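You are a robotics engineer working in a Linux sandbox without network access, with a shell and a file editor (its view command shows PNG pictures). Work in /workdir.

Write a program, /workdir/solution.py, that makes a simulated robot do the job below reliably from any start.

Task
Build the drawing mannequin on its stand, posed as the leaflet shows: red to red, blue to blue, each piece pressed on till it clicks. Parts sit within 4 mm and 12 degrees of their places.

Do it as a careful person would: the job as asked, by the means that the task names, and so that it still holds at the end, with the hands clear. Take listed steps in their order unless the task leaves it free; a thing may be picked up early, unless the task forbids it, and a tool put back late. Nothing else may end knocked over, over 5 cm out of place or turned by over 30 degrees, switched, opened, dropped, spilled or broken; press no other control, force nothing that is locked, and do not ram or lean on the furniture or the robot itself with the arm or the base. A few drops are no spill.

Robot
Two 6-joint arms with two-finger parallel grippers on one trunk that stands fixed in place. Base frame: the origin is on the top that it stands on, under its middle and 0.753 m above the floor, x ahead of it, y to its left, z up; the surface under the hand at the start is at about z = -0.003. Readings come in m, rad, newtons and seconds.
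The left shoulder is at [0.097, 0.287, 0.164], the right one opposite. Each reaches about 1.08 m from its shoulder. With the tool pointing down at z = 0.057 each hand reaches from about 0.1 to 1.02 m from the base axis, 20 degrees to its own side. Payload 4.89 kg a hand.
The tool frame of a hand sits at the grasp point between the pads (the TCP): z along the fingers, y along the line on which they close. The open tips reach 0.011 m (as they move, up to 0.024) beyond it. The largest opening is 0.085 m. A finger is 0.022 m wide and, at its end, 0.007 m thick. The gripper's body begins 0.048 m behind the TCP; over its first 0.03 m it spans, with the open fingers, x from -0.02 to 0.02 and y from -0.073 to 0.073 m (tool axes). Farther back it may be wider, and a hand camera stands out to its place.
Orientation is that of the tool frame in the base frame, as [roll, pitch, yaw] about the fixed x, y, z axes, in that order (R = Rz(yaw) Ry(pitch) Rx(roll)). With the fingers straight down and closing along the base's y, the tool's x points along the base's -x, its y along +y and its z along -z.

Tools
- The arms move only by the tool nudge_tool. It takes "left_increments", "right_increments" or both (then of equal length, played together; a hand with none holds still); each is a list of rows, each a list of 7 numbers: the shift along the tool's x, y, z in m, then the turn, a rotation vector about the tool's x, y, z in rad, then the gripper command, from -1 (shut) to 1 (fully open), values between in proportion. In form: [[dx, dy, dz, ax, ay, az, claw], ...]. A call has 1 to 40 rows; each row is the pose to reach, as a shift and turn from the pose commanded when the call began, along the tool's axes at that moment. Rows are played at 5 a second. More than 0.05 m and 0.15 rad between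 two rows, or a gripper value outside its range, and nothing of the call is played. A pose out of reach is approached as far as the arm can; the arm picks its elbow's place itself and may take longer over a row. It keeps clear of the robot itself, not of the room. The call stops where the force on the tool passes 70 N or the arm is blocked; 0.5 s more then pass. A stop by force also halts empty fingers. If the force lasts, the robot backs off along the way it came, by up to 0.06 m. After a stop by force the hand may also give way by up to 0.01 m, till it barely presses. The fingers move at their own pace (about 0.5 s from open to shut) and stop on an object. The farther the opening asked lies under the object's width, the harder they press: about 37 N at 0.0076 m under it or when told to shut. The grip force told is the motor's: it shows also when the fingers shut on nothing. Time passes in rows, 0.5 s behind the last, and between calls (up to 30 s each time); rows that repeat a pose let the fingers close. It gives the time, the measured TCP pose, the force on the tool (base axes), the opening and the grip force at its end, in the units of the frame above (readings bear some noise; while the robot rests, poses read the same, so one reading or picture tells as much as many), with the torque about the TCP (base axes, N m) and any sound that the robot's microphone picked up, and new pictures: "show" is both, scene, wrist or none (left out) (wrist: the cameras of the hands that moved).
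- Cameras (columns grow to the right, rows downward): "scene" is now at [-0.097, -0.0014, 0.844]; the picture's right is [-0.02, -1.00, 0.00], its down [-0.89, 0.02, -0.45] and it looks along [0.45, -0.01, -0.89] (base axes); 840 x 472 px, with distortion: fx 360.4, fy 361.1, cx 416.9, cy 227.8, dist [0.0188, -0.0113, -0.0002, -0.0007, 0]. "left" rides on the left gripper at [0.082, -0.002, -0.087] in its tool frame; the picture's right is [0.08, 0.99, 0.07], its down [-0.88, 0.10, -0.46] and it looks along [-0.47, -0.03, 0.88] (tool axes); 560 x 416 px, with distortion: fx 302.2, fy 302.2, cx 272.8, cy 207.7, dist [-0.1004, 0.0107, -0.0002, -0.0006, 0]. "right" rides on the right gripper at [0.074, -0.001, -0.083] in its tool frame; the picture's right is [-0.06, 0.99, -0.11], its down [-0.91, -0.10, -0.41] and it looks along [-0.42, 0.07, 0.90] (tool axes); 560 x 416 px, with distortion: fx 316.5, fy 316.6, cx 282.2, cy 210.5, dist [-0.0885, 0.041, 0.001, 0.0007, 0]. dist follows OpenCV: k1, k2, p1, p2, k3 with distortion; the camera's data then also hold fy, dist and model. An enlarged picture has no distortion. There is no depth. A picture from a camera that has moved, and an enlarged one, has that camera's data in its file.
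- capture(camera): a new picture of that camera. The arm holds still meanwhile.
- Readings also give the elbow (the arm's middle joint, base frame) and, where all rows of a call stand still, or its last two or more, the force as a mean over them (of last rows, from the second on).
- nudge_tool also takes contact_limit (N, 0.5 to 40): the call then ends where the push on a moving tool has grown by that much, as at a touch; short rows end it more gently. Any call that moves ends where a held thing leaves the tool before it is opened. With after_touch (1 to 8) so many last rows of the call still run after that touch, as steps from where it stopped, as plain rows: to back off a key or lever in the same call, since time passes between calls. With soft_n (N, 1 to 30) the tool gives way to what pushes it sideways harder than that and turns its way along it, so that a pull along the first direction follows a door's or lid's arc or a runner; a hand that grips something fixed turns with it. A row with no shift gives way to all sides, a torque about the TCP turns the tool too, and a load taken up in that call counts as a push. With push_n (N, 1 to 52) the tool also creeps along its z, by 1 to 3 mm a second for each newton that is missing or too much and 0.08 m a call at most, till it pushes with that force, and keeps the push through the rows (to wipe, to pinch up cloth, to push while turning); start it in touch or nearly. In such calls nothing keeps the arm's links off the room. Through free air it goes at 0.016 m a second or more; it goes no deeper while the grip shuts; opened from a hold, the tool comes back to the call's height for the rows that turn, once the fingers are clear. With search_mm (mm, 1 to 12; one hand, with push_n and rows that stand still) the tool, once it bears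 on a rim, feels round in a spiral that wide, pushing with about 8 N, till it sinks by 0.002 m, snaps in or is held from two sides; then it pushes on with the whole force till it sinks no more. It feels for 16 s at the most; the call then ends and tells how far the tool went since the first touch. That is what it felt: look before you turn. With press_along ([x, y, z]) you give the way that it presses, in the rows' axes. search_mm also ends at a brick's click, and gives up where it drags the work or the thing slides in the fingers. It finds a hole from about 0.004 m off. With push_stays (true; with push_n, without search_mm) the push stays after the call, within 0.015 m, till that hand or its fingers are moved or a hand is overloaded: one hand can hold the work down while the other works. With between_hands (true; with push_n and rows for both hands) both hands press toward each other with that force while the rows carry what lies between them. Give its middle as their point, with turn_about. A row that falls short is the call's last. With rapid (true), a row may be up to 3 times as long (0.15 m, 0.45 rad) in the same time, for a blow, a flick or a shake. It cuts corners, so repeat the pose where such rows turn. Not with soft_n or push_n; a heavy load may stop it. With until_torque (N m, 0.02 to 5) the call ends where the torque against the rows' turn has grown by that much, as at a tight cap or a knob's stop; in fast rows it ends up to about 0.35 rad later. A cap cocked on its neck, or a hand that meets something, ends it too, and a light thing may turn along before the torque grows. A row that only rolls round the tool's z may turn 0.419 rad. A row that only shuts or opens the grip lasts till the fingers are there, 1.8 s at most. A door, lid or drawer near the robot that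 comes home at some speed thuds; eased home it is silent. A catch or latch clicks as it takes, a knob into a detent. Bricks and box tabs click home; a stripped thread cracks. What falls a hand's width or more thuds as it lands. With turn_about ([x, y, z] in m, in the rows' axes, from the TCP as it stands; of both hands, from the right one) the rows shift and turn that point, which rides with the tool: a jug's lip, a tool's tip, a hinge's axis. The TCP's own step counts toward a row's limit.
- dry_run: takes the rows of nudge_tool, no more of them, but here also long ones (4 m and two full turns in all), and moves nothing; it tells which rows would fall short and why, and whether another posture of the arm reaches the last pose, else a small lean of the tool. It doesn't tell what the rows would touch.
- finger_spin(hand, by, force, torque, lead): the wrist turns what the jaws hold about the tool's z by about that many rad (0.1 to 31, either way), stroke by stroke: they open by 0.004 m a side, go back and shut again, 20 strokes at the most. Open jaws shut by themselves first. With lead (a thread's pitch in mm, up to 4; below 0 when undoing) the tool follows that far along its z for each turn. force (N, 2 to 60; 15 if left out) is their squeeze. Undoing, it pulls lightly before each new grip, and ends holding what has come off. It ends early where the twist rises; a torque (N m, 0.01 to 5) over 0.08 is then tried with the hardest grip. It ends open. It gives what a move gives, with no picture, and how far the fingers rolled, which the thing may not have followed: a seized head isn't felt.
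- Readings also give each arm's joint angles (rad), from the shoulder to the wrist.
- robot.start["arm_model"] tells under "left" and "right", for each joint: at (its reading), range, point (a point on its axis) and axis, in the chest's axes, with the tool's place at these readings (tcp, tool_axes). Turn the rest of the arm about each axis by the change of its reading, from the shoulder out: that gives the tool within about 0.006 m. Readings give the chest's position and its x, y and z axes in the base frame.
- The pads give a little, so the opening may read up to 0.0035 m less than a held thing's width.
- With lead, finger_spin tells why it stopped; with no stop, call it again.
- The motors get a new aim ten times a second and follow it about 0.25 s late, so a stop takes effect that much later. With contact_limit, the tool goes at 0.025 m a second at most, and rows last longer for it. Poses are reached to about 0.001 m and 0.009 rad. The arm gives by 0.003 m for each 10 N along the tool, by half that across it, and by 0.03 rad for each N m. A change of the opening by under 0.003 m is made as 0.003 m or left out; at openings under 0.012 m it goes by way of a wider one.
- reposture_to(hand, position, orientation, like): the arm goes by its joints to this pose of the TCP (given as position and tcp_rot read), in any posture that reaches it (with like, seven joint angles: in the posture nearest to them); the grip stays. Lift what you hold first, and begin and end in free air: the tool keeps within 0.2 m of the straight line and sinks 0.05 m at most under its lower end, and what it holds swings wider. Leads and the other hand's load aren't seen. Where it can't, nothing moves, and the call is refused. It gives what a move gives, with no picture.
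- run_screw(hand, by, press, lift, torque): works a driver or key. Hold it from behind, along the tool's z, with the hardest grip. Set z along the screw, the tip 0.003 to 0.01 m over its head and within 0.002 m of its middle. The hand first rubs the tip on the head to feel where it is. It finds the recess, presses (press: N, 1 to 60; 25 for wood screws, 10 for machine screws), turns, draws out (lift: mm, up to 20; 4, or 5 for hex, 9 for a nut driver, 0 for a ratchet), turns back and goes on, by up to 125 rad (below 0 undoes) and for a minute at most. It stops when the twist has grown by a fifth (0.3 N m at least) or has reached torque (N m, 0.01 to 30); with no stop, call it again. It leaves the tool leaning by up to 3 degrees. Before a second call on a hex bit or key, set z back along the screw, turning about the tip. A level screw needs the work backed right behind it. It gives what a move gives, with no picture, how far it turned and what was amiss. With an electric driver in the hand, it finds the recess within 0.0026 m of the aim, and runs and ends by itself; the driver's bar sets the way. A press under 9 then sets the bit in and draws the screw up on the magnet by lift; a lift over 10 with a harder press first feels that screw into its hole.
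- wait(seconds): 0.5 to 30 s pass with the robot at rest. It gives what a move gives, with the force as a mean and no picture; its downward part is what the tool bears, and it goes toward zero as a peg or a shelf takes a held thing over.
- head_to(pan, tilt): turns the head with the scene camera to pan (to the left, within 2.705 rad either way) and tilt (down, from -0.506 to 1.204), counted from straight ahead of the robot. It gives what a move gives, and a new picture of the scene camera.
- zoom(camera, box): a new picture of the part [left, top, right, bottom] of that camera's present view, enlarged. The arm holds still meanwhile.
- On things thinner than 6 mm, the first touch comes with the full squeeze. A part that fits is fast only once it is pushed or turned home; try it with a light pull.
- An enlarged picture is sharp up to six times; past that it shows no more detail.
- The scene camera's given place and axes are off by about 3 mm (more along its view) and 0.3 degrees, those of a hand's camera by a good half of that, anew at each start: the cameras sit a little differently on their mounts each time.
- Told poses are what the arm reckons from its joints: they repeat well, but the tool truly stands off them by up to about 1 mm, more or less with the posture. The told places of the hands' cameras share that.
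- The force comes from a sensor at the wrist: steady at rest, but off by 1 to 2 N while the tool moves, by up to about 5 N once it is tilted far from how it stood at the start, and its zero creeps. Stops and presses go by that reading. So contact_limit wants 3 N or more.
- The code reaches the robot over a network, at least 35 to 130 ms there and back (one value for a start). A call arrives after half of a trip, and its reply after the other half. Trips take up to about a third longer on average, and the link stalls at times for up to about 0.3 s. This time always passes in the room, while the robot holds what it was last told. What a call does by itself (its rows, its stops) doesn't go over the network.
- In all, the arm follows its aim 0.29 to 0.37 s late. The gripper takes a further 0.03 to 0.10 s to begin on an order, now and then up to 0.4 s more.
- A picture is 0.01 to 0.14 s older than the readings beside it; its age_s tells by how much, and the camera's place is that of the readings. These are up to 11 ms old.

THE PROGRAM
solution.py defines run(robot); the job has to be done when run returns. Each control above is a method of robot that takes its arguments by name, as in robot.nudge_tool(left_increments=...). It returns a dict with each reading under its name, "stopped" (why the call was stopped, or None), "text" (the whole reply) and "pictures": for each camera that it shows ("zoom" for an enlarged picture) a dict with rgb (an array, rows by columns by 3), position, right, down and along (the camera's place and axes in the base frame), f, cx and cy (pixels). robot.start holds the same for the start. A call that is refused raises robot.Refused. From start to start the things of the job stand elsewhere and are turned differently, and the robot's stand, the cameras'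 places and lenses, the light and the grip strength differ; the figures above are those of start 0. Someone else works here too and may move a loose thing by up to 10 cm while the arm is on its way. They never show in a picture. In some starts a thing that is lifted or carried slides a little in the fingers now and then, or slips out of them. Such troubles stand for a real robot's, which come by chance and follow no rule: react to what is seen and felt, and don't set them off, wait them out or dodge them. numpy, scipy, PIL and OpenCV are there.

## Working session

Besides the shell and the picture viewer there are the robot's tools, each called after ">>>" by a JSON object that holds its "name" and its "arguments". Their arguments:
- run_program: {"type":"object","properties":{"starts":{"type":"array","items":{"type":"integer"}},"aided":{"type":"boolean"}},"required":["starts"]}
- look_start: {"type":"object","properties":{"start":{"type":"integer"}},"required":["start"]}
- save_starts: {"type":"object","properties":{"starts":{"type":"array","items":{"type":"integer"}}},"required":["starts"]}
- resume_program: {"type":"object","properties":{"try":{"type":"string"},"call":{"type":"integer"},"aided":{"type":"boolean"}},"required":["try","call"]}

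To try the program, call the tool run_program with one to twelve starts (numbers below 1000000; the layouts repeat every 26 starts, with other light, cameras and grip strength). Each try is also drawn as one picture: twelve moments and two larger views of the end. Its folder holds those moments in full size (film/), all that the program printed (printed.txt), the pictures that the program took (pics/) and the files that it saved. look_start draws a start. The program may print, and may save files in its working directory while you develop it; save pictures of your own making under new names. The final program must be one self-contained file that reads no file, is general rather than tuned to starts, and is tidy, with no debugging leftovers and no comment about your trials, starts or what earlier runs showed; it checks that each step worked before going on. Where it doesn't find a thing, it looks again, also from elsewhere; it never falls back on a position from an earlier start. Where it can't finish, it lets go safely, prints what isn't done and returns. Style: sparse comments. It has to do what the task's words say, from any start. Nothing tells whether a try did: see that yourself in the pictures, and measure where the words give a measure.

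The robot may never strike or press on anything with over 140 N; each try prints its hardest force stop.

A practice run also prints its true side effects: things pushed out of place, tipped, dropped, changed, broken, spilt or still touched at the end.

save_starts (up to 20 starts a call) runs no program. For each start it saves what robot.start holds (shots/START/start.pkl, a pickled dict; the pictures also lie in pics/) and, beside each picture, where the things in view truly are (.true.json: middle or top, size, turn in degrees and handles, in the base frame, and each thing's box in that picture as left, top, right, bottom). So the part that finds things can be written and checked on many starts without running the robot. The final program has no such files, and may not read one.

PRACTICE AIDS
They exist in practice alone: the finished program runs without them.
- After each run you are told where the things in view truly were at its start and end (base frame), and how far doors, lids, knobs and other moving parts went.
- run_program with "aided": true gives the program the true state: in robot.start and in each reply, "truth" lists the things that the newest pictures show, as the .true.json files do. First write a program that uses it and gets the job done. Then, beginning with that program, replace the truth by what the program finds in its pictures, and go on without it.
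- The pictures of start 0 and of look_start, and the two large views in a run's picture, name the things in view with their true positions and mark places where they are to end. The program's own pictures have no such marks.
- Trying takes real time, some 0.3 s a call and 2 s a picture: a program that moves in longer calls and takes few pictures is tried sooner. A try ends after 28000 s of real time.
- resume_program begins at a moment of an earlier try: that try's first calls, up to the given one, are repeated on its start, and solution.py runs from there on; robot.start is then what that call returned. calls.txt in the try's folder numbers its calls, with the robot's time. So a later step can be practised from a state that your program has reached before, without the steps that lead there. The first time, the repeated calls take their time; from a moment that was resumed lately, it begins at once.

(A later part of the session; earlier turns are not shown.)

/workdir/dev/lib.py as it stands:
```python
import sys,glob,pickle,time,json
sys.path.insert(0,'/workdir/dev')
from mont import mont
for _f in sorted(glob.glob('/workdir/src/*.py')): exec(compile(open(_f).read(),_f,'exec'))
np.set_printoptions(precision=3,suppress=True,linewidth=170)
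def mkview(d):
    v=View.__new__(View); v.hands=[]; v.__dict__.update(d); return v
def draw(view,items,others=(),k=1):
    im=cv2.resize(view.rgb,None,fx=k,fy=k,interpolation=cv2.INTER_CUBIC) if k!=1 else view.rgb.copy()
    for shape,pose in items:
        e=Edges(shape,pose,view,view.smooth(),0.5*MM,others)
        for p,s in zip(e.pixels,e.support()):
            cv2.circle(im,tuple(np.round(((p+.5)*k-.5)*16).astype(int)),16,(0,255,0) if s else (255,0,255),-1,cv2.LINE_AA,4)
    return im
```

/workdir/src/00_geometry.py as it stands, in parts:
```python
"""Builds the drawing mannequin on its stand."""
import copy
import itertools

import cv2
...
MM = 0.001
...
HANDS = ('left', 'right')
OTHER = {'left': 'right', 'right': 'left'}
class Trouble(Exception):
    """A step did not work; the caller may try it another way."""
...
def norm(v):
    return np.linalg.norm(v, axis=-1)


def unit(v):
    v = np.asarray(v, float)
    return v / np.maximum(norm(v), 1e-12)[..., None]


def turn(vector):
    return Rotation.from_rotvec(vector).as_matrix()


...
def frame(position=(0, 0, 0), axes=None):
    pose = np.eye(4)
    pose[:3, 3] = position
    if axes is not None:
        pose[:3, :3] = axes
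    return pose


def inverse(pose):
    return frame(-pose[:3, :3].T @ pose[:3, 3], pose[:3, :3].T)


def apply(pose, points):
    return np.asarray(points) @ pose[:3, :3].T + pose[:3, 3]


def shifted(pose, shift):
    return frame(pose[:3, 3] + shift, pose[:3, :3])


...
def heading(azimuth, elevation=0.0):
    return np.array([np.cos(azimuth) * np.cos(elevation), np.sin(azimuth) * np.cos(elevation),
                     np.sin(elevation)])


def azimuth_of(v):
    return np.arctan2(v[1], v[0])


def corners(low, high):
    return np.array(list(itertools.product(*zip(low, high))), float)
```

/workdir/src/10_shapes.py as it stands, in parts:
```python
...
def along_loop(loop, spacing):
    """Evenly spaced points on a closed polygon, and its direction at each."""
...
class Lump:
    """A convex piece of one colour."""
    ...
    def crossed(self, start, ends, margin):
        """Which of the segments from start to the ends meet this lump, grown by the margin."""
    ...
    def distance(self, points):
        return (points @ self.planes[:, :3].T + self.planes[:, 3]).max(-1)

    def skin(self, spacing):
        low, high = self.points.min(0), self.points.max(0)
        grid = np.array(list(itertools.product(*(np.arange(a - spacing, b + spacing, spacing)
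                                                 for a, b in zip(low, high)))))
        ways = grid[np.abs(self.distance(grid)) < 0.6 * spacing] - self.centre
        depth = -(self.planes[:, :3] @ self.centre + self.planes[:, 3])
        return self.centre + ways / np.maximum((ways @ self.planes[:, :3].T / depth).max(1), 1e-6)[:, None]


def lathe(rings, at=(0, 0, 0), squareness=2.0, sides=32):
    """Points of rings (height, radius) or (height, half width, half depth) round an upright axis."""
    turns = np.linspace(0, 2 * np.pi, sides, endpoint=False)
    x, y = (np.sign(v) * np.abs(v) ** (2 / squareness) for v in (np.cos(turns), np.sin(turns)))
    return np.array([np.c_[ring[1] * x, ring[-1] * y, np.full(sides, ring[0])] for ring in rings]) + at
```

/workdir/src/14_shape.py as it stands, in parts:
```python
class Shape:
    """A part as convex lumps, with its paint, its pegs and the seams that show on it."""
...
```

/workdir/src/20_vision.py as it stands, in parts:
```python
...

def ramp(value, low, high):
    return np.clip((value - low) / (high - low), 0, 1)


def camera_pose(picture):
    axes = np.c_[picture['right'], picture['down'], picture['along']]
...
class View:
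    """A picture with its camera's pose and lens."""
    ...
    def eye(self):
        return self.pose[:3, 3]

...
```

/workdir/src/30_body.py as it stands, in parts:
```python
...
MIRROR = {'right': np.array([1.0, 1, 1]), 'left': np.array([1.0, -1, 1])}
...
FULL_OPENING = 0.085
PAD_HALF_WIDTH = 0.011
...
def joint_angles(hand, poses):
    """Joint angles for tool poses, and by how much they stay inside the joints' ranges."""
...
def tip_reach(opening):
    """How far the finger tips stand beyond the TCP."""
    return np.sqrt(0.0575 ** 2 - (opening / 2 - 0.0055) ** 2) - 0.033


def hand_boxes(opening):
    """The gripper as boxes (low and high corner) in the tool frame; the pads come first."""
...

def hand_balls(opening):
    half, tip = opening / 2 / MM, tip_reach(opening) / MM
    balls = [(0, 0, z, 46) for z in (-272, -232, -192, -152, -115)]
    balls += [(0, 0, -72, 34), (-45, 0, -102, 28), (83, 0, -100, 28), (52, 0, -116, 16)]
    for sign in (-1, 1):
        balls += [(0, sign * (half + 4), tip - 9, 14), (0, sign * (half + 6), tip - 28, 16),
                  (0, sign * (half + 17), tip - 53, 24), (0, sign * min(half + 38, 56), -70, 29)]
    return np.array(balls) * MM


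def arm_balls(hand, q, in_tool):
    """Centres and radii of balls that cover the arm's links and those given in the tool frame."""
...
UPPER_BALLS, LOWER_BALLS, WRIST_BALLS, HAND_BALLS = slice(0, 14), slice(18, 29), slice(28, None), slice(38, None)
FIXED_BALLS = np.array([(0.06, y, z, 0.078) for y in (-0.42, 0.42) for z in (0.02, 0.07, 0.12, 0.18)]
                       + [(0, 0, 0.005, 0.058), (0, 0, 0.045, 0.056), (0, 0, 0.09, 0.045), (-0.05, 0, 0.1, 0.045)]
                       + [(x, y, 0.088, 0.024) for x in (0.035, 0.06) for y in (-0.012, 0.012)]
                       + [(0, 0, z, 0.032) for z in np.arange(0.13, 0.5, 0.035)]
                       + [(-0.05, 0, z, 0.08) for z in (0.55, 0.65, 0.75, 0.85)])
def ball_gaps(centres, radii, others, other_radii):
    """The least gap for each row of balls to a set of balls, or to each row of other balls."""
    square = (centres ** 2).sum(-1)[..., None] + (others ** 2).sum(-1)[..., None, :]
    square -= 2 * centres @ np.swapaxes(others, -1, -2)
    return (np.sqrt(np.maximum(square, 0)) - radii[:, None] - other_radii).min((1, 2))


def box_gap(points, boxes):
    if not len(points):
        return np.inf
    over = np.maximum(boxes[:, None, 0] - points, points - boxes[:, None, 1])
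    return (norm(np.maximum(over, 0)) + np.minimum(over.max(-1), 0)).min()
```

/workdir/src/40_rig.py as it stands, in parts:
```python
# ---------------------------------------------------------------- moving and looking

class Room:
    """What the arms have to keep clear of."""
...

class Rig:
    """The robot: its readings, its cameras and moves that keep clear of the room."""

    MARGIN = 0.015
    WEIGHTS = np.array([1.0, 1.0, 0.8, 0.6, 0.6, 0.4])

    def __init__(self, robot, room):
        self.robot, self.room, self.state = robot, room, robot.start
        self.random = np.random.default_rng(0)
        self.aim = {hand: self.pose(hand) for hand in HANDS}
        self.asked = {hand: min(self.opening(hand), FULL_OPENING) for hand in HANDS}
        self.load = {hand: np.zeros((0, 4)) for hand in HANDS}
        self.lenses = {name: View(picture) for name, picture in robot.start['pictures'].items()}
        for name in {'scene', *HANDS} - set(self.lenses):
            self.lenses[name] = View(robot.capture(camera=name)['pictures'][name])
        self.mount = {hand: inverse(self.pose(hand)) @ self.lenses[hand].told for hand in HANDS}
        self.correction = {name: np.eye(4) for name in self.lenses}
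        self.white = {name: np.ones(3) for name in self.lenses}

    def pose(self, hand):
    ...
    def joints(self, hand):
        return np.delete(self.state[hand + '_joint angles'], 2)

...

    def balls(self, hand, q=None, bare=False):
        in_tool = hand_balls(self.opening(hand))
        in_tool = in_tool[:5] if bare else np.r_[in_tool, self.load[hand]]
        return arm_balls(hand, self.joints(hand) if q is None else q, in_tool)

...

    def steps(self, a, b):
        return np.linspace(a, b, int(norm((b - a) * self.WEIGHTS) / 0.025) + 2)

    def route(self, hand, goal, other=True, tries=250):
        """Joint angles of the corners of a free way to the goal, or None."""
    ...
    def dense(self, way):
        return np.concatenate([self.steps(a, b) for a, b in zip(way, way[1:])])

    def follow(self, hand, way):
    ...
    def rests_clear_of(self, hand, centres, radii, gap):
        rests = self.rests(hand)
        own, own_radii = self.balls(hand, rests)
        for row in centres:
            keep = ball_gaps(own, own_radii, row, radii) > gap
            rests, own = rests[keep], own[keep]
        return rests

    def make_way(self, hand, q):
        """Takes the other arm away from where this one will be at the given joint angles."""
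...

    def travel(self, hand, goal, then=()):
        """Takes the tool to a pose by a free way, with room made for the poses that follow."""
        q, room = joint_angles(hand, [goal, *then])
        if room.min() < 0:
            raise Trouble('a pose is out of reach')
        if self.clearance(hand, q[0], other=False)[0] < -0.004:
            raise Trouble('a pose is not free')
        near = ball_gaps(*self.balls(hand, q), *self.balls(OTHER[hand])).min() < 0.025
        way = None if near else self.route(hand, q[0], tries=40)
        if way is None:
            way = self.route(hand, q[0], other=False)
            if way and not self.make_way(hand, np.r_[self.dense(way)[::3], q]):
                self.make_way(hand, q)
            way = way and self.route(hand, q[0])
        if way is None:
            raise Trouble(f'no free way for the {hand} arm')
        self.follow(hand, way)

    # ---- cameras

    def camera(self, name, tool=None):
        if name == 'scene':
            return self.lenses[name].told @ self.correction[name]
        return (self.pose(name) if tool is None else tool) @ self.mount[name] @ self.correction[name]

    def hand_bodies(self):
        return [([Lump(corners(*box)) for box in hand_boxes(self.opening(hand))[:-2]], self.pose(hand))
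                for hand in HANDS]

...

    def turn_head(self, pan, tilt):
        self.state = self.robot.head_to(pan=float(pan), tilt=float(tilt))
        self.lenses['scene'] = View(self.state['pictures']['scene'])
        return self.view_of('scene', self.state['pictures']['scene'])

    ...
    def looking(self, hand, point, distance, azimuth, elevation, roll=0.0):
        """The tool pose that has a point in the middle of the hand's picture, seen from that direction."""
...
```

View /workdir/pics/m1.png

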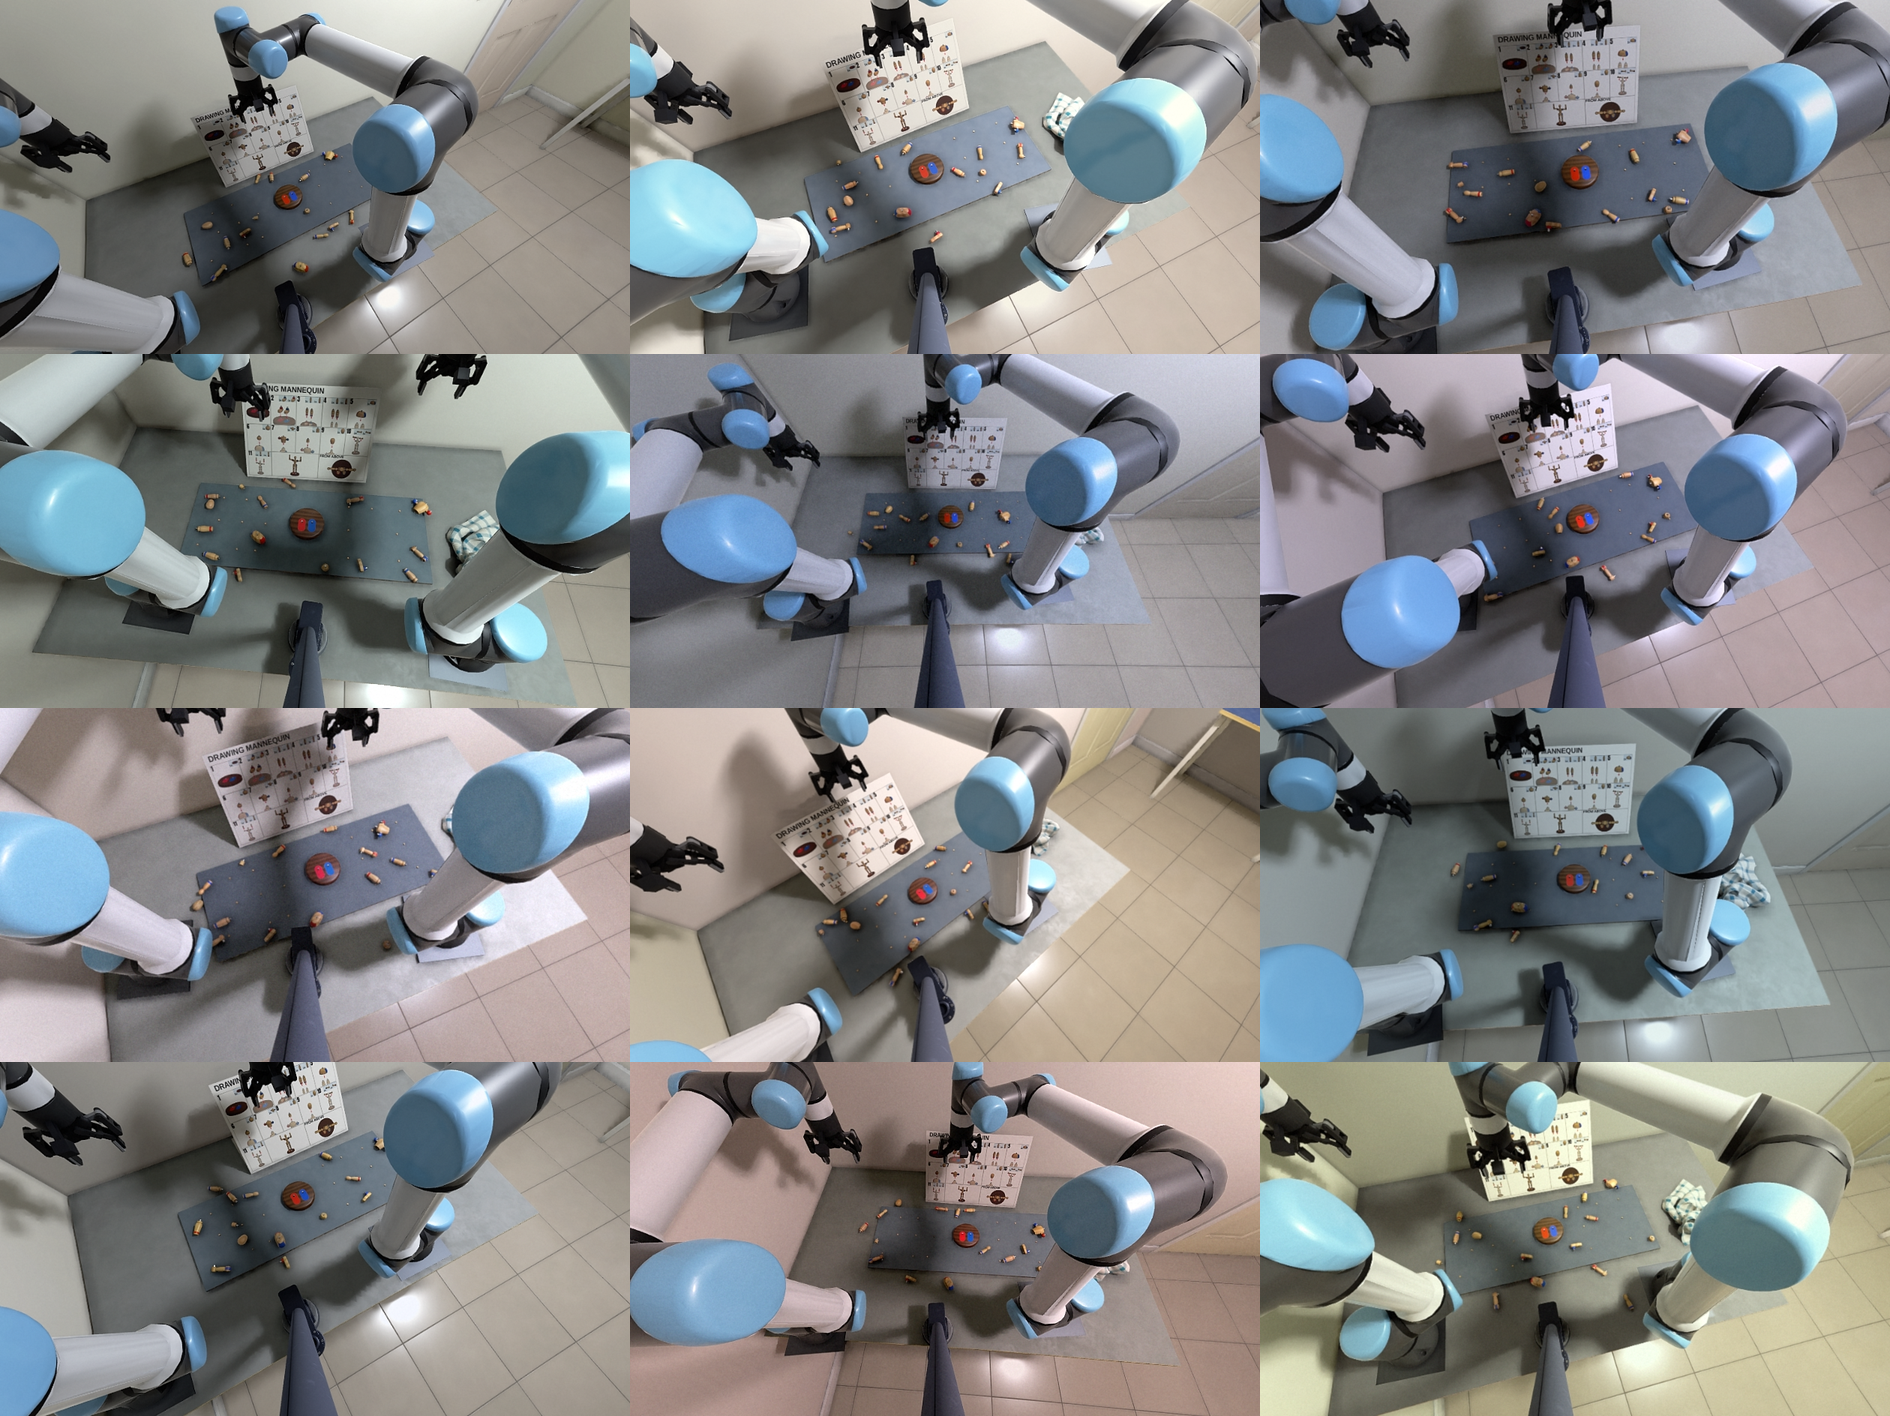

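```bash
cd /workdir && python3 - <<'E'
s=open('src/10_shapes.py').read()
s=s.replace('''        grid = np.array(list(itertools.product(*(np.arange(a - spacing, b + spacing, spacing)
                                                 for a, b in zip(low, high)))))
''','''        grid = lattice(*(np.arange(a - spacing, b + spacing, spacing) for a, b in zip(low, high)))
''')
open('src/10_shapes.py','w').write(s)
s=open('src/00_geometry.py').read()
s=s.replace('''def corners(low, high):
    return np.array(list(itertools.product(*zip(low, high))), float)
''','''def lattice(*values):
    return np.stack(np.meshgrid(*values, indexing='ij'), -1).reshape(-1, len(values)).astype(float)


def corners(low, high):
    return lattice(*zip(low, high))


def spun(pose, by):
    return pose @ frame(axes=turn(by * Z))


def backed(tool, distance):
    return tool @ frame(-distance * Z)


def circle(count):
    return np.linspace(0, 2 * np.pi, count, endpoint=False)


def ramp(value, low, high):
    return np.clip((value - low) / (high - low), 0, 1)
''')
open('src/00_geometry.py','w').write(s)
s=open('src/20_vision.py').read()
s=s.replace('''def ramp(value, low, high):
    return np.clip((value - low) / (high - low), 0, 1)


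''','')
open('src/20_vision.py','w').write(s)
s=open('src/14_shape.py').read()
s=s.rstrip()+'''
        self.skin = np.concatenate([lump.skin(2.5 * self.spacing) for lump in self.lumps])
        self.balls = np.array([(*lump.centre, lump.radius) for lump in self.lumps])
        if kind == 'stand':
            self.balls = size * np.array([(*(40 * heading(k) - 12 * Z), 22) for k in circle(10)] + [(0, 0, -20, 33)])


'''
open('src/14_shape.py','w').write(s)
s=open('src/30_body.py').read()
s=s[:s.index('def box_gap')]+'''def box_gap(points, boxes):
    if not len(points):
        return np.inf
    over = np.maximum(boxes[:, None, 0] - points, points - boxes[:, None, 1])
    return (norm(np.maximum(over, 0)) + np.minimum(over.max(-1), 0)).min()


def box_corners(boxes):
    return boxes[:, corners((0, 0, 0), (1, 1, 1)).astype(int), [0, 1, 2]].reshape(-1, 3)


def hand_gaps(boxes, poses, other_boxes):
    """The gaps between a gripper and others at the given poses in its frame."""
    own, theirs = np.broadcast_to(np.eye(3), (len(poses), 3, 3)), poses[:, :3, :3].transpose(0, 2, 1)
    ways = np.concatenate([own, theirs, unit(np.cross(own[:, :, None], theirs[:, None]) + 1e-6).reshape(-1, 9, 3)], 1)
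    in_theirs = ways @ poses[:, :3, :3]
    centres = in_theirs @ other_boxes.mean(2).transpose(0, 2, 1) + ways @ poses[:, :3, 3:]
    halves = np.abs(in_theirs) @ np.ptp(other_boxes, axis=2).transpose(0, 2, 1) / 2
    gaps = np.abs((ways @ boxes.mean(1).T)[..., None] - centres[:, :, None]) - halves[:, :, None]
    return (gaps - (np.abs(ways) @ np.ptp(boxes, axis=1).T / 2)[..., None]).max(1).min((1, 2))


def in_the_way(eye, points, centres, radii):
    """Whether any of the balls stands between the eye and each of the points."""
    ways = np.atleast_2d(points) - eye
    along = np.clip(unit(ways) @ (centres - eye).T, 0, norm(ways)[:, None])
    return (norm(eye + along[..., None] * unit(ways)[:, None] - centres) < radii).any(1)


'''
open('src/30_body.py','w').write(s)

s=open('src/40_rig.py').read()
s='''# ---------------------------------------------------------------- moving and looking

'''+s[s.index('class Rig:'):]
s=s.replace('''        self.white = {name: np.ones(3) for name in self.lenses}
''','''        self.stretch = {name: 1.0 for name in self.lenses}
        self.white = {name: np.ones(3) for name in self.lenses}
''')
i=s.index("    def balls(self"); j=s.index("    def steps(")
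s=s[:i]+'''    def balls(self, hand, q=None, opening=None):
        in_tool = np.r_[hand_balls(self.opening(hand)), self.load[hand]] if opening is None else hand_balls(opening)
        return arm_balls(hand, self.joints(hand) if q is None else q, in_tool)

    def clearance(self, hand, q, other=True, opening=None):
        """The least gap round the arm at rows of joint angles. With an opening given, the gripper is at
        work: its gaps to the table and the parts are left to the caller."""
        centres, radii = self.balls(hand, q, opening)
        outer = slice(UPPER_BALLS.stop - 4, None)
        low = outer if opening is None else slice(outer.start, HAND_BALLS.start + 2)
        gaps = [self.room.side_gaps(centres[:, outer], radii[outer]), self.room.low_gaps(centres[:, low], radii[low])]
        for a, b in ((UPPER_BALLS, WRIST_BALLS), (LOWER_BALLS, HAND_BALLS)):
            gaps.append(ball_gaps(centres[:, a], radii[a], centres[:, b], radii[b]))
        if other:
            gaps.append(ball_gaps(centres, radii, *self.balls(OTHER[hand])) - 0.005)
        return np.min(gaps, 0)

'''+s[j:]
i=s.index("    def travel(self"); j=s.index("    # ---- cameras")
s=s[:i]+'''    def travel(self, hand, goal, then=(), alone=False):
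        """Takes the tool to a pose by a free way. Unless it has to go alone, the other arm makes room,
        also for the poses that follow."""
        q, room = joint_angles(hand, [goal, *then])
        if room.min() < 0:
            raise Trouble('a pose is out of reach')
        if self.clearance(hand, q[0], other=alone)[0] < -0.004:
            raise Trouble('a pose is not free')
        near = ball_gaps(*self.balls(hand, q), *self.balls(OTHER[hand])).min() < 0.025
        way = self.route(hand, q[0]) if alone else None if near else self.route(hand, q[0], tries=40)
        if way is None and not alone:
            way = self.route(hand, q[0], other=False)
            if way and not self.make_way(hand, np.r_[self.dense(way)[::3], q]):
                self.make_way(hand, q)
            way = way and self.route(hand, q[0])
        if way is None:
            raise Trouble(f'no free way for the {hand} arm')
        self.follow(hand, way)

    def first_free(self, hand, tool, way, least, other=False):
        """The first pose along a straight way from the tool's at which the arm can set out freely."""
        poses = [shifted(tool, way * distance) for distance in least + 0.01 * np.arange(12)]
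        q, room = joint_angles(hand, poses)
        gaps = np.where(np.minimum.accumulate(room) > 0, self.clearance(hand, q, other), -1)
        return poses[np.minimum(gaps, self.MARGIN).argmax()]

'''+s[j:]
i=s.index("    def hand_bodies"); j=s.index("    def turn_head")
s=s[:i]+'''    def hand_body(self, hand, tool=None):
        return hand_lumps(round(self.opening(hand), 3)), self.pose(hand) if tool is None else tool

    def view_of(self, name, picture):
        view = View(picture, self.correction[name], self.stretch[name], self.white[name])
        view.hands = [self.hand_body(hand) for hand in HANDS]
        return view

'''+s[j:]
s=s.rstrip()+'''

    def viewpoints(self, hand, point, distances, elevations, other_q=None):
        """Free tool poses from which the hand's camera sees a point, with their eyes and how far they are
        to go. The other arm counts only at the joint angles given for it."""
        tools = np.array([self.looking(hand, point, *values) for values in
                          lattice(distances, circle(24), np.radians(elevations), (0, -0.9, 0.9, np.pi))])
        q, room = joint_angles(hand, tools)
        tools, q = tools[room > 0.05], q[room > 0.05]
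        gaps = self.clearance(hand, q, other=False)
        screens = FIXED_BALLS[:, :3], FIXED_BALLS[:, 3]
        if other_q is not None:
            centres, radii = self.balls(OTHER[hand], other_q)
            for row in centres:
                gaps = np.minimum(gaps, ball_gaps(*self.balls(hand, q), row, radii) - 0.01)
            screens = np.r_[screens[0], centres[0, :HAND_BALLS.start]], np.r_[screens[1], radii[:HAND_BALLS.start]]
        eyes = (tools @ self.mount[hand])[:, :3, 3]
        keep = (gaps > self.MARGIN) & ~in_the_way(point, eyes, *screens) & ~self.room.leaflet.crossed(point, eyes, 0)
        return tools[keep], eyes[keep], norm((q[keep] - self.joints(hand)) * self.WEIGHTS)


'''
open('src/40_rig.py','w').write(s)
s=open('src/30_body.py').read()
s=s.replace('''def hand_balls(''','''@functools.lru_cache(None)
def hand_lumps(opening):
    return [Lump(corners(*box)) for box in hand_boxes(opening)[:-2]]


def hand_balls(''')
open('src/30_body.py','w').write(s)
s=open('src/00_geometry.py').read()
s=s.replace("import copy\n","import copy\nimport functools\n")
open('src/00_geometry.py','w').write(s)
E
cat > src/35_room.py <<'E'
# ---------------------------------------------------------------- the work place

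class Part:
    """A piece of the figure, with the (part, peg number) pairs that it goes onto."""

    def __init__(self, kind, colour=None, bases=(), spin=0.0):
        self.kind, self.colour, self.bases, self.spin = kind, colour, bases, spin
        self.name = f'{colour} {kind}' if colour else kind
        self.shape = Shape(kind, colour, 0.98)
        self.pose = None
        self.built = not bases

    def pegs_below(self):
        return np.array([apply(base.pose, base.shape.pegs[peg]) for base, peg in self.bases])

    @property
    def centre(self):
        return apply(self.pose, self.shape.centre)


def figure():
    """The stand and the parts in the leaflet's order."""
    sides = ('red', 'blue')
    parts = [Part('stand')]
    parts += [Part('foot', side, [(parts[0], k)]) for k, side in enumerate(sides)]
    for kind in ('shin', 'thigh'):
        parts += [Part(kind, below.colour, [(below, 0)]) for below in parts[-2:]]
    parts.append(Part('hip', None, [(thigh, 0) for thigh in parts[-2:]]))
    for kind in ('waist', 'chest', 'neck', 'head'):
        parts.append(Part(kind, None, [(parts[-1], 0)]))
    parts += [Part('arm', side, [(parts[-3], 1 + k)], np.pi * (1 - k)) for k, side in enumerate(sides)]
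    return parts + [Part('forearm', below.colour, [(below, 0)]) for below in parts[-2:]]


class Room:
    """The parts and whatever else the arms have to keep clear of."""

    def __init__(self):
        self.parts = figure()
        self.stand = self.parts[0]
        self.table = 0.0
        self.walls = self.leaflet = self.board = self.board_half = None
        self.pins = np.zeros((0, 3))
        self.clutter = np.zeros((0, 4))

    def place(self, part):
        return spun(frame(part.pegs_below().mean(0), self.stand.pose[:3, :3]), part.spin)

    def near(self, point, distance, but=()):
        return [part for part in self.parts if part.pose is not None and part not in but
                and norm(part.centre - point) < distance + part.shape.radius]

    def bodies(self, point, distance, but=()):
        return [(part.shape.lumps, part.pose) for part in self.near(point, distance, but)]

    def off_board(self, points):
        return (np.abs(apply(inverse(self.board), points)[..., :2]) - self.board_half).max(-1)

    def heights(self, points, margin=0.0):
        """How high points are over the board, grown by the margin, or over the table."""
        return points[..., 2] - np.where(self.off_board(points) < margin, self.board[2, 3], self.table)

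    def obstacles(self, point, but=()):
        """Points on what stands near a place."""
        loop = apply(self.board, np.c_[[(1, 1), (1, -1), (-1, -1), (-1, 1)] * self.board_half, np.zeros(4)])
        rim = along_loop(loop, 4 * MM)[0] - 1.0 * MM * Z
        pins = (self.pins[:, None] + lathe([(2, 2.3), (5, 2.3)], sides=6).reshape(-1, 3) * MM).reshape(-1, 3)
        low = np.r_[rim, pins]
        skins = [apply(part.pose, part.shape.skin[::1 if norm(part.centre - point) < 0.07 else 4])
                 for part in self.near(point, 0.2, but)]
        return np.concatenate([low[norm(low - point) < 0.08], *skins])

    def side_gaps(self, centres, radii):
        gaps = np.minimum((centres @ self.walls[:, :3].T + self.walls[:, 3]).min(-1), self.leaflet.distance(centres))
        balls = np.r_[FIXED_BALLS, self.clutter]
        return np.minimum((gaps - radii).min(1), ball_gaps(centres, radii, balls[:, :3], balls[:, 3]))

    def low_gaps(self, centres, radii):
        balls = np.concatenate([np.c_[apply(part.pose, part.shape.balls[:, :3]), part.shape.balls[:, 3]]
                                for part in self.parts if part.pose is not None])
        return np.minimum((centres[..., 2] - radii).min(1) - self.table - 0.015,
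                          ball_gaps(centres, radii, balls[:, :3], balls[:, 3]))


E
cat > src/50_plans.py <<'E'
# ---------------------------------------------------------------- choosing grasps

def pinch(points):
    """How the pads would meet points given in a tool frame that lies at the finger tips:
    the middle of the contact, the width and the grip's flaw."""
    inside = np.minimum(PAD_HALF_WIDTH - np.abs(points[:, 0]), -points[:, 2])
    points, inside = points[inside > -1.5 * MM], inside[inside > -1.5 * MM]
    if not (inside > 2.5 * MM).any():
        return np.zeros(3), 0.0, np.inf
    spots, spreads, slopes = [], [], []
    for side in (1, -1):
        height = side * points[:, 1]
        top = height[inside > 0].max()
        patch = points[(inside > 0) & (height > top - 0.3 * MM)]
        spots.append(patch.mean(0) * [1, 0, 1] + side * top * Y)
        spreads.append(norm(patch.std(0)) / MM)
        slopes.append((height.max() - height[inside > 2.5 * MM].max()) / MM)
    middle, (dx, width, dz) = np.mean(spots, 0), spots[0] - spots[1]
    if max(slopes) > 1.3 or np.hypot(dx, dz) / MM > 1 + max(spreads) or middle[2] < -0.022 or width > 0.08:
        return middle, width, np.inf
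    depth = min(PAD_HALF_WIDTH - abs(middle[0]), -middle[2])
    return middle, width, max(slopes) ** 2 + 2 / (1 + min(spreads)) + 0.5 * ramp(depth, 6 * MM, 0)


def grip_sites(shape):
    """Closing directions, each with the points (mm) that the pads may aim at."""
    if shape.round:
        return [(Y, [(0, 0, height) for height in np.arange(4, shape.points[:, 2].max() / MM, 3)])]
    if shape.kind == 'foot':
        return [(Z, lattice([0], (-29, -26, -23, -20), [5.6])), (X, lattice([0], (-4, 0, 4, 8), (6, 10, 14)))]
    if shape.kind == 'arm':
        return [(Y, lattice((0, 3, 6), [0], (7, 10, 13)))] + [
            (turn(k * X) @ Z, lattice((18, 21, 24, 27), [0], [7.4])) for k in circle(12) / 2]
    levels = (9, 14) if shape.kind == 'hip' else (2, 6, 24, 29)
    return [(Y, lattice((-4, 0, 4), [0], levels)), (X, lattice([0], [0], levels))]


class Grasps:
    """The sound ways to grip a shape, as tool poses in its frame. A family differs in depth alone."""

    def __init__(self, shape):
        self.skin = np.concatenate([lump.skin(1.1 * MM) for lump in shape.lumps])
        rows, family = [], 0
        for closing, aims in grip_sites(shape):
            first = -Z if abs(closing[2]) < 1e-6 else X
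            for aim, swing in itertools.product(aims, circle(24)[:13 if shape.round else 24]):
                way = turn(swing * closing) @ first
                axes = np.c_[np.cross(closing, way), closing, way]
                local = (self.skin - np.multiply(aim, MM)) @ axes
                family += 2
                for depth in np.array([-3, -2, -1, 0, 1.5, 3, 4.5, 6, 8]) * MM:
                    middle, width, flaw = pinch(local - depth * Z)
                    if np.isfinite(flaw):
                        tips = frame(np.multiply(aim, MM) + depth * way, axes)
                        tool = tips @ frame(middle[1] * Y - tip_reach(width) * Z)
                        rows += [(spun(tool, k * np.pi), width, flaw, apply(tips, middle), family + k) for k in (0, 1)]
        self.tools, self.widths, self.flaws, contacts, self.families = (np.array(column) for column in zip(*rows))
        self.boxes = np.array([hand_boxes(width) for width in self.widths])
        self.corners = np.array([apply(tool, box_corners(boxes)) for tool, boxes in zip(self.tools, self.boxes)])
        self.press_costs = self.flaws + press_cost(self.tools, contacts, self.corners)

    def best_of_families(self, costs):
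        order = np.argsort(costs, kind='stable')
        order = order[np.isfinite(costs[order])]
        return order[np.sort(np.unique(self.families[order], return_index=True)[1])]


def press_cost(tools, contacts, hand_corners):
    """How ill grasps suit pressing the part down onto its peg."""
    lean = np.arccos(np.clip(-tools[..., 2, 2], -1, 1))
    lever = norm(contacts[..., :2])
    lowest = hand_corners[..., :32, 2].min(-1)
    fits = (lowest > 0.7 * MM) & (lever < 0.012) & (lean < 1.7) & (np.abs(tools[..., 2, 1]) < 0.25)
    cost = LEAN_COST * ramp(lean, 0.1, 0.9) + 0.1 * lean + lever / 0.008 + contacts[..., 2] / 0.08
    return np.where(fits, cost + ramp(lowest, 2.5 * MM, 0.7 * MM), np.inf)


LEAN_COST = 0.8
HANDOVER_COST = 1.0


class Planner:
    """Chooses how a part is picked up, passed to the other hand and brought to its place."""

    def __init__(self, rig, room):
        self.rig, self.room = rig, room
        self.known = {}

    def grasps(self, part):
        if part.kind not in self.known:
            self.known[part.kind] = Grasps(part.shape)
        return self.known[part.kind]

    def arm_costs(self, hand, tools, opening, lift=0.05):
        """How ill the arm reaches working poses, with their ways back and up."""
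        raised = tools.copy()
        raised[:, 2, 3] += lift
        q, room = joint_angles(hand, np.r_[tools, backed(tools, 0.06), raised])
        q, room = q.reshape(3, -1, 6), room.reshape(3, -1).min(0)
        costs, fine = np.full(len(tools), np.inf), room > 0.03
        if fine.any():
            gaps = self.rig.clearance(hand, q[:, fine].reshape(-1, 6), False, opening).reshape(3, -1).min(0)
            costs[fine] = np.where(gaps > 0.003, ramp(gaps, 0.025, 0.003) + 0.5 * ramp(room[fine], 0.35, 0), np.inf)
        return costs

    def seating(self, part, hand, tool, width):
        """The cost of the best way to set a part on its place with this grasp, and the part's pose there."""
        place = self.room.place(part)
        poses = np.array([spun(place, by) for by in (circle(24) if part.shape.round else [0])])
        tools = poses @ tool
        costs = self.arm_costs(hand, tools, width + 0.01)
        costs += 0.3 * (1 - tools[:, 1, 2] * MIRROR[hand][1]) + 0.1 * (1 + tools[:, 0, 0])
        points, boxes = self.room.obstacles(place[:3, 3], [part]), hand_boxes(min(width + 0.008, FULL_OPENING))
        best = np.inf, None
        for k in np.argsort(costs):
            if costs[k] >= best[0]:
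                break
            local = apply(inverse(tools[k]), points)
            above = points[:, 2] > place[2, 3] + 1 * MM
            above &= norm((points[:, None] - part.pegs_below())[..., :2]).min(1) > 4 * MM
            gap = min(box_gap(local[above], boxes), box_gap(local[above] + 0.02 * Z, boxes),
                      box_gap(local[~above], boxes[4:]) - 2 * MM,
                      self.room.heights(apply(tools[k], box_corners(boxes))).min() - 8 * MM)
            cost = costs[k] + 1.5 * ramp(gap, 7 * MM, 1.5 * MM) ** 2
            if gap > 1.5 * MM and cost < best[0]:
                best = cost, poses[k]
        return best

    def seating_as_held(self, part, hand, hold):
        tool, width = inverse(hold), self.rig.opening(hand)
        tips = tool @ frame(tip_reach(width) * Z)
        middle, _, flaw = pinch(apply(inverse(tips), self.grasps(part).skin))
        press = min(flaw, 4) + press_cost(tool, apply(tips, middle), apply(tool, box_corners(hand_boxes(width))))
        cost, pose = self.seating(part, hand, tool, width) if np.isfinite(press) else (np.inf, None)
        return press + cost, pose

    def takers(self, part, hand):
        """Grasps with which a hand could take a part over and seat it: tools, numbers and costs."""
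        grasps, rows = self.grasps(part), []
        for k in grasps.best_of_families(grasps.press_costs)[:48]:
            cost = grasps.press_costs[k] + self.seating(part, hand, grasps.tools[k], grasps.widths[k])[0]
            rows += [(spun(np.eye(4), by) @ grasps.tools[k], k, cost)
                     for by in (circle(4) if part.shape.round else [0]) if np.isfinite(cost)]
        return [np.array(column) for column in zip(*rows)]

    def handovers(self, part, tool, width, takers):
        """The costs of passing a part from this grasp to each of the takers."""
        tools, numbers, costs = takers
        opened = np.array([hand_boxes(min(w + 0.008, FULL_OPENING)) for w in self.grasps(part).widths[numbers]])
        gaps = hand_gaps(hand_boxes(min(width + 0.008, FULL_OPENING)), inverse(tool) @ tools, opened)
        return np.where(gaps > 2 * MM, HANDOVER_COST + costs + 1.5 * ramp(gaps, 8 * MM, 2 * MM) ** 2, np.inf)

    def meetings(self, giver, relative, width):
        """Tool poses for the giving hand at which the other can reach the relative pose, the best first."""
        rig, taker = self.rig, OTHER[giver]
        down, across = unit(Z + relative[:3, 2]), unit(Z - relative[:3, 2])
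        level = np.c_[-Z, Y, X] @ np.c_[down, across, np.cross(down, across)].T
        turns = [turn((yaw + np.pi * (giver == 'left')) * Z) @ turn(roll * X) @ turn(pitch * Y) @ level
                 for yaw, roll, pitch in lattice((-0.8, -0.4, 0, 0.4, 0.8), (-0.5, 0, 0.5), (-1.2, -0.6, 0, 0.5))]
        spots = lattice((-0.1, 0, 0.1), (-0.2, -0.1, 0, 0.1, 0.2), (0.09, 0.16, 0.34)) + self.room.board[:3, 3]
        tools = np.array([frame(spot, axes) for spot in spots for axes in turns])
        rooms = [joint_angles(hand, poses)[1] for hand, poses in ((giver, tools), (taker, tools @ relative))]
        costs = 3 * tools[:, 2, 3] + sum(ramp(room, 0.5, 0) for room in rooms) + 0.3 * (tools[:, 2, :3] @ down)
        order = np.argsort(costs)
        order = order[np.minimum(*rooms)[order] > 0.1]
        for batch in np.array_split(order, max(len(order) // 60, 1)):
            poses, gaps = {giver: tools[batch], taker: tools[batch] @ relative}, []
            for far in (0, 0.07):
                q = {hand: joint_angles(hand, backed(poses[hand], far)) for hand in HANDS}
                gaps += [np.where(q[hand][1] > 0.05, rig.clearance(hand, q[hand][0], False), -1) for hand in HANDS]
                (a, a_radii), (b, b_radii) = (rig.balls(hand, q[hand][0], width) for hand in HANDS)
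                arm = slice(HAND_BALLS.start + 2)
                gaps += [ball_gaps(a[:, arm], a_radii[arm], b, b_radii), ball_gaps(b[:, arm], b_radii[arm], a, a_radii)]
            yield from tools[batch][np.min(gaps, 0) > 0.02]

    def picks(self, part, pose, hand):
        """Free grasps of a part that lies at this pose: (cost, number, part's pose, opening)."""
        grasps, room, found = self.grasps(part), self.room, []
        poses = [pose]
        if part.shape.round:
            level = spun(pose, np.arctan2(pose[2, 1], pose[2, 0]))
            poses = [spun(level, by) for by in circle(12 if abs(pose[2, 2]) > 0.9 else 2)]
        sunk = np.clip(room.heights(apply(pose, part.shape.skin)).min(), -1.5 * MM, 6 * MM)
        points = room.obstacles(pose[:3, 3], [part])
        for pose in poses:
            tools = pose @ grasps.tools
            fine = (tools[:, 2, 2] < -0.45) & (np.abs(tools[:, 2, 1]) < 0.45)
            heights = np.full(len(tools), -1.0)
            heights[fine] = room.heights(apply(pose, grasps.corners[fine]), 1 * MM).min(1) - sunk
            costs = grasps.flaws + ramp(heights, 2.2 * MM, 0.7 * MM) + 0.5 * (1 + tools[:, 2, 2])
            costs = np.where(heights > 0.7 * MM, costs + 2 * np.abs(tools[:, 2, 1]), np.inf)
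            numbers = np.union1d(grasps.best_of_families(costs), grasps.best_of_families(costs + grasps.press_costs))
            if not len(numbers):
                continue
            costs[numbers] += self.arm_costs(hand, tools[numbers], np.median(grasps.widths[numbers]) + 0.005)
            for k in numbers[np.isfinite(costs[numbers])]:
                local, width = apply(inverse(tools[k]), points), grasps.widths[k]
                local = local[(local[:, 2] < 0.03) & ((np.abs(local[:, 0]) < 0.026) | (local[:, 2] < -0.068))]
                shut = box_gap(local, grasps.boxes[k])
                for spare in (0.012, 0.008, 0.005):
                    opening = min(width + spare, FULL_OPENING)
                    gap = min(shut, box_gap(local, hand_boxes(opening)))
                    if gap > min(2.5 * MM, shut - 0.1 * MM):
                        break
                if gap > 0.7 * MM:
                    tight = ramp(gap, 3 * MM, 0.7 * MM) + 0.6 * ramp(opening - width, 0.012, 0.004)
                    found.append((costs[k] + tight, k, pose, opening))
        return sorted(found, key=lambda pick: pick[0])

    def plans(self, part, pose, hands=HANDS):
        """Ways to take a part up, with what follows counted in, the best first: (cost, hand, tool, width, opening)."""
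        grasps, rig, queue, order = self.grasps(part), self.rig, [], itertools.count()
        takers = functools.lru_cache(None)(lambda hand: self.takers(part, hand))
        seating = functools.lru_cache(None)(lambda hand, k: self.seating(part, hand, grasps.tools[k], grasps.widths[k]))
        for hand in hands:
            for pick in self.picks(part, pose, hand):
                for way, more in (('seat', grasps.press_costs[pick[1]]), ('move', MOVE_COST),
                                  ('pass', HANDOVER_COST + grasps.press_costs.min())):
                    heapq.heappush(queue, (pick[0] + more, next(order), way, hand, pick))
        while queue and np.isfinite(queue[0][0]):
            total, _, way, hand, pick = heapq.heappop(queue)
            cost, k, lying, opening = pick
            tool, width = grasps.tools[k], grasps.widths[k]
            if way == 'seat':
                heapq.heappush(queue, (total + seating(hand, k)[0], next(order), 'ready', hand, pick))
            elif way == 'pass' and takers(OTHER[hand]):
                total = cost + self.handovers(part, tool, width, takers(OTHER[hand])).min()
                heapq.heappush(queue, (total, next(order), 'ready', hand, pick))
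            elif way != 'pass':
                q = joint_angles(hand, [lying @ tool, backed(lying @ tool, 0.06)])[0]
                if len(rig.rests_clear_of(OTHER[hand], *rig.balls(hand, q, opening), 0.015)):
                    yield total, hand, lying @ tool, width, opening


MOVE_COST = 8.0


E
sed -i 's/^import functools$/import functools\nimport heapq/' src/00_geometry.py
cat > dev/world0.py <<'E'
def world0(room):
    room.leaflet=Lump(apply(frame([0.624,-0.032,0],turn(np.radians(-87)*Z)),[(x,y,z) for x in(-.21,.21) for y,z in((-.097,0),(.055,.265),(.1,.265),(.1,0))]))
    room.walls=np.array([[0,-1,0,0.62],[-1,0,0,0.72]]); room.table=-0.003
    for p in room.parts: p.shape=Shape(p.kind,p.colour,1)
    room.stand.pose=frame([0.3476,-0.03,0.0232],turn(np.radians(-86.6)*Z))
    room.board=room.stand.pose@frame([0,-0.015,-0.0184]); room.board_half=np.array([0.395,0.153])
    for p in room.parts[1:]:
        p.pose=next(v for n,v in POSES.items() if p.kind in n.split() and (not p.colour or n.startswith(p.colour)))
E
cat > dev/tplan.py <<'E'
exec(open('/workdir/dev/lib.py').read()); exec(open('dev/world0.py').read())
POSES={}
for f in ('shin','chest','foot'): POSES.update(pickle.load(open(f'dev/poses_{f}.pkl','rb')))
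class R: start=pickle.load(open('shots/0/start.pkl','rb'))
room=Room(); world0(room); rig=Rig(R,room); P=Planner(rig,room)
def desc(t,w):
    tp=t@frame(tip_reach(w)*Z); return 'tip %s z %s y %s w %.1f'%((tp[:3,3]/MM).round(),t[:3,2].round(2),t[:3,1].round(1),w/MM)
for p in room.parts[1:]:
    t0=time.time(); g=P.grasps(p); t1=time.time()
    pl=next(P.plans(p,p.pose),None); t2=time.time()
    print(p.name,len(g.tools),'t %.1f %.1f'%(t1-t0,t2-t1))
    if pl:
        c,h,T,w,o=pl; t=inverse(p.pose)@T
        if p.shape.round: t=spun(np.eye(4),np.pi/2-azimuth_of(t[:3,1]))@t
        rig.state=dict(R.start); rig.state[h+'_opening']=w
        d=P.seating_as_held(p,h,inverse(t))
        print('   %.2f'%c,h,desc(t,w),'direct %.2f'%d[0], (d[1]@t)[:3,2].round(2) if d[1] is not None else '')
        tk=P.takers(p,OTHER[h]); cs=P.handovers(p,t,w,tk); k=cs.argmin(); t3=time.time()
        if np.isfinite(cs[k]):
            m=next(P.meetings(h,inverse(t)@tk[0][k],w),None)
            print('      pass %.2f'%cs[k],desc(tk[0][k],g.widths[tk[1][k]]),None if m is None else m[:3,3],'%.1f'%(time.time()-t3))
    p.pose=room.place(p); p.built=True
E
OMP_NUM_THREADS=1 python3 dev/tplan.py
```

```text
Traceback (most recent call last):
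  File "/workdir/dev/tplan.py", line 5, in <module>
    room=Room(); world0(room); rig=Rig(R,room); P=Planner(rig,room)
                 ~~~~~~^^^^^^
  File "<string>", line 8, in world0
StopIteration
```

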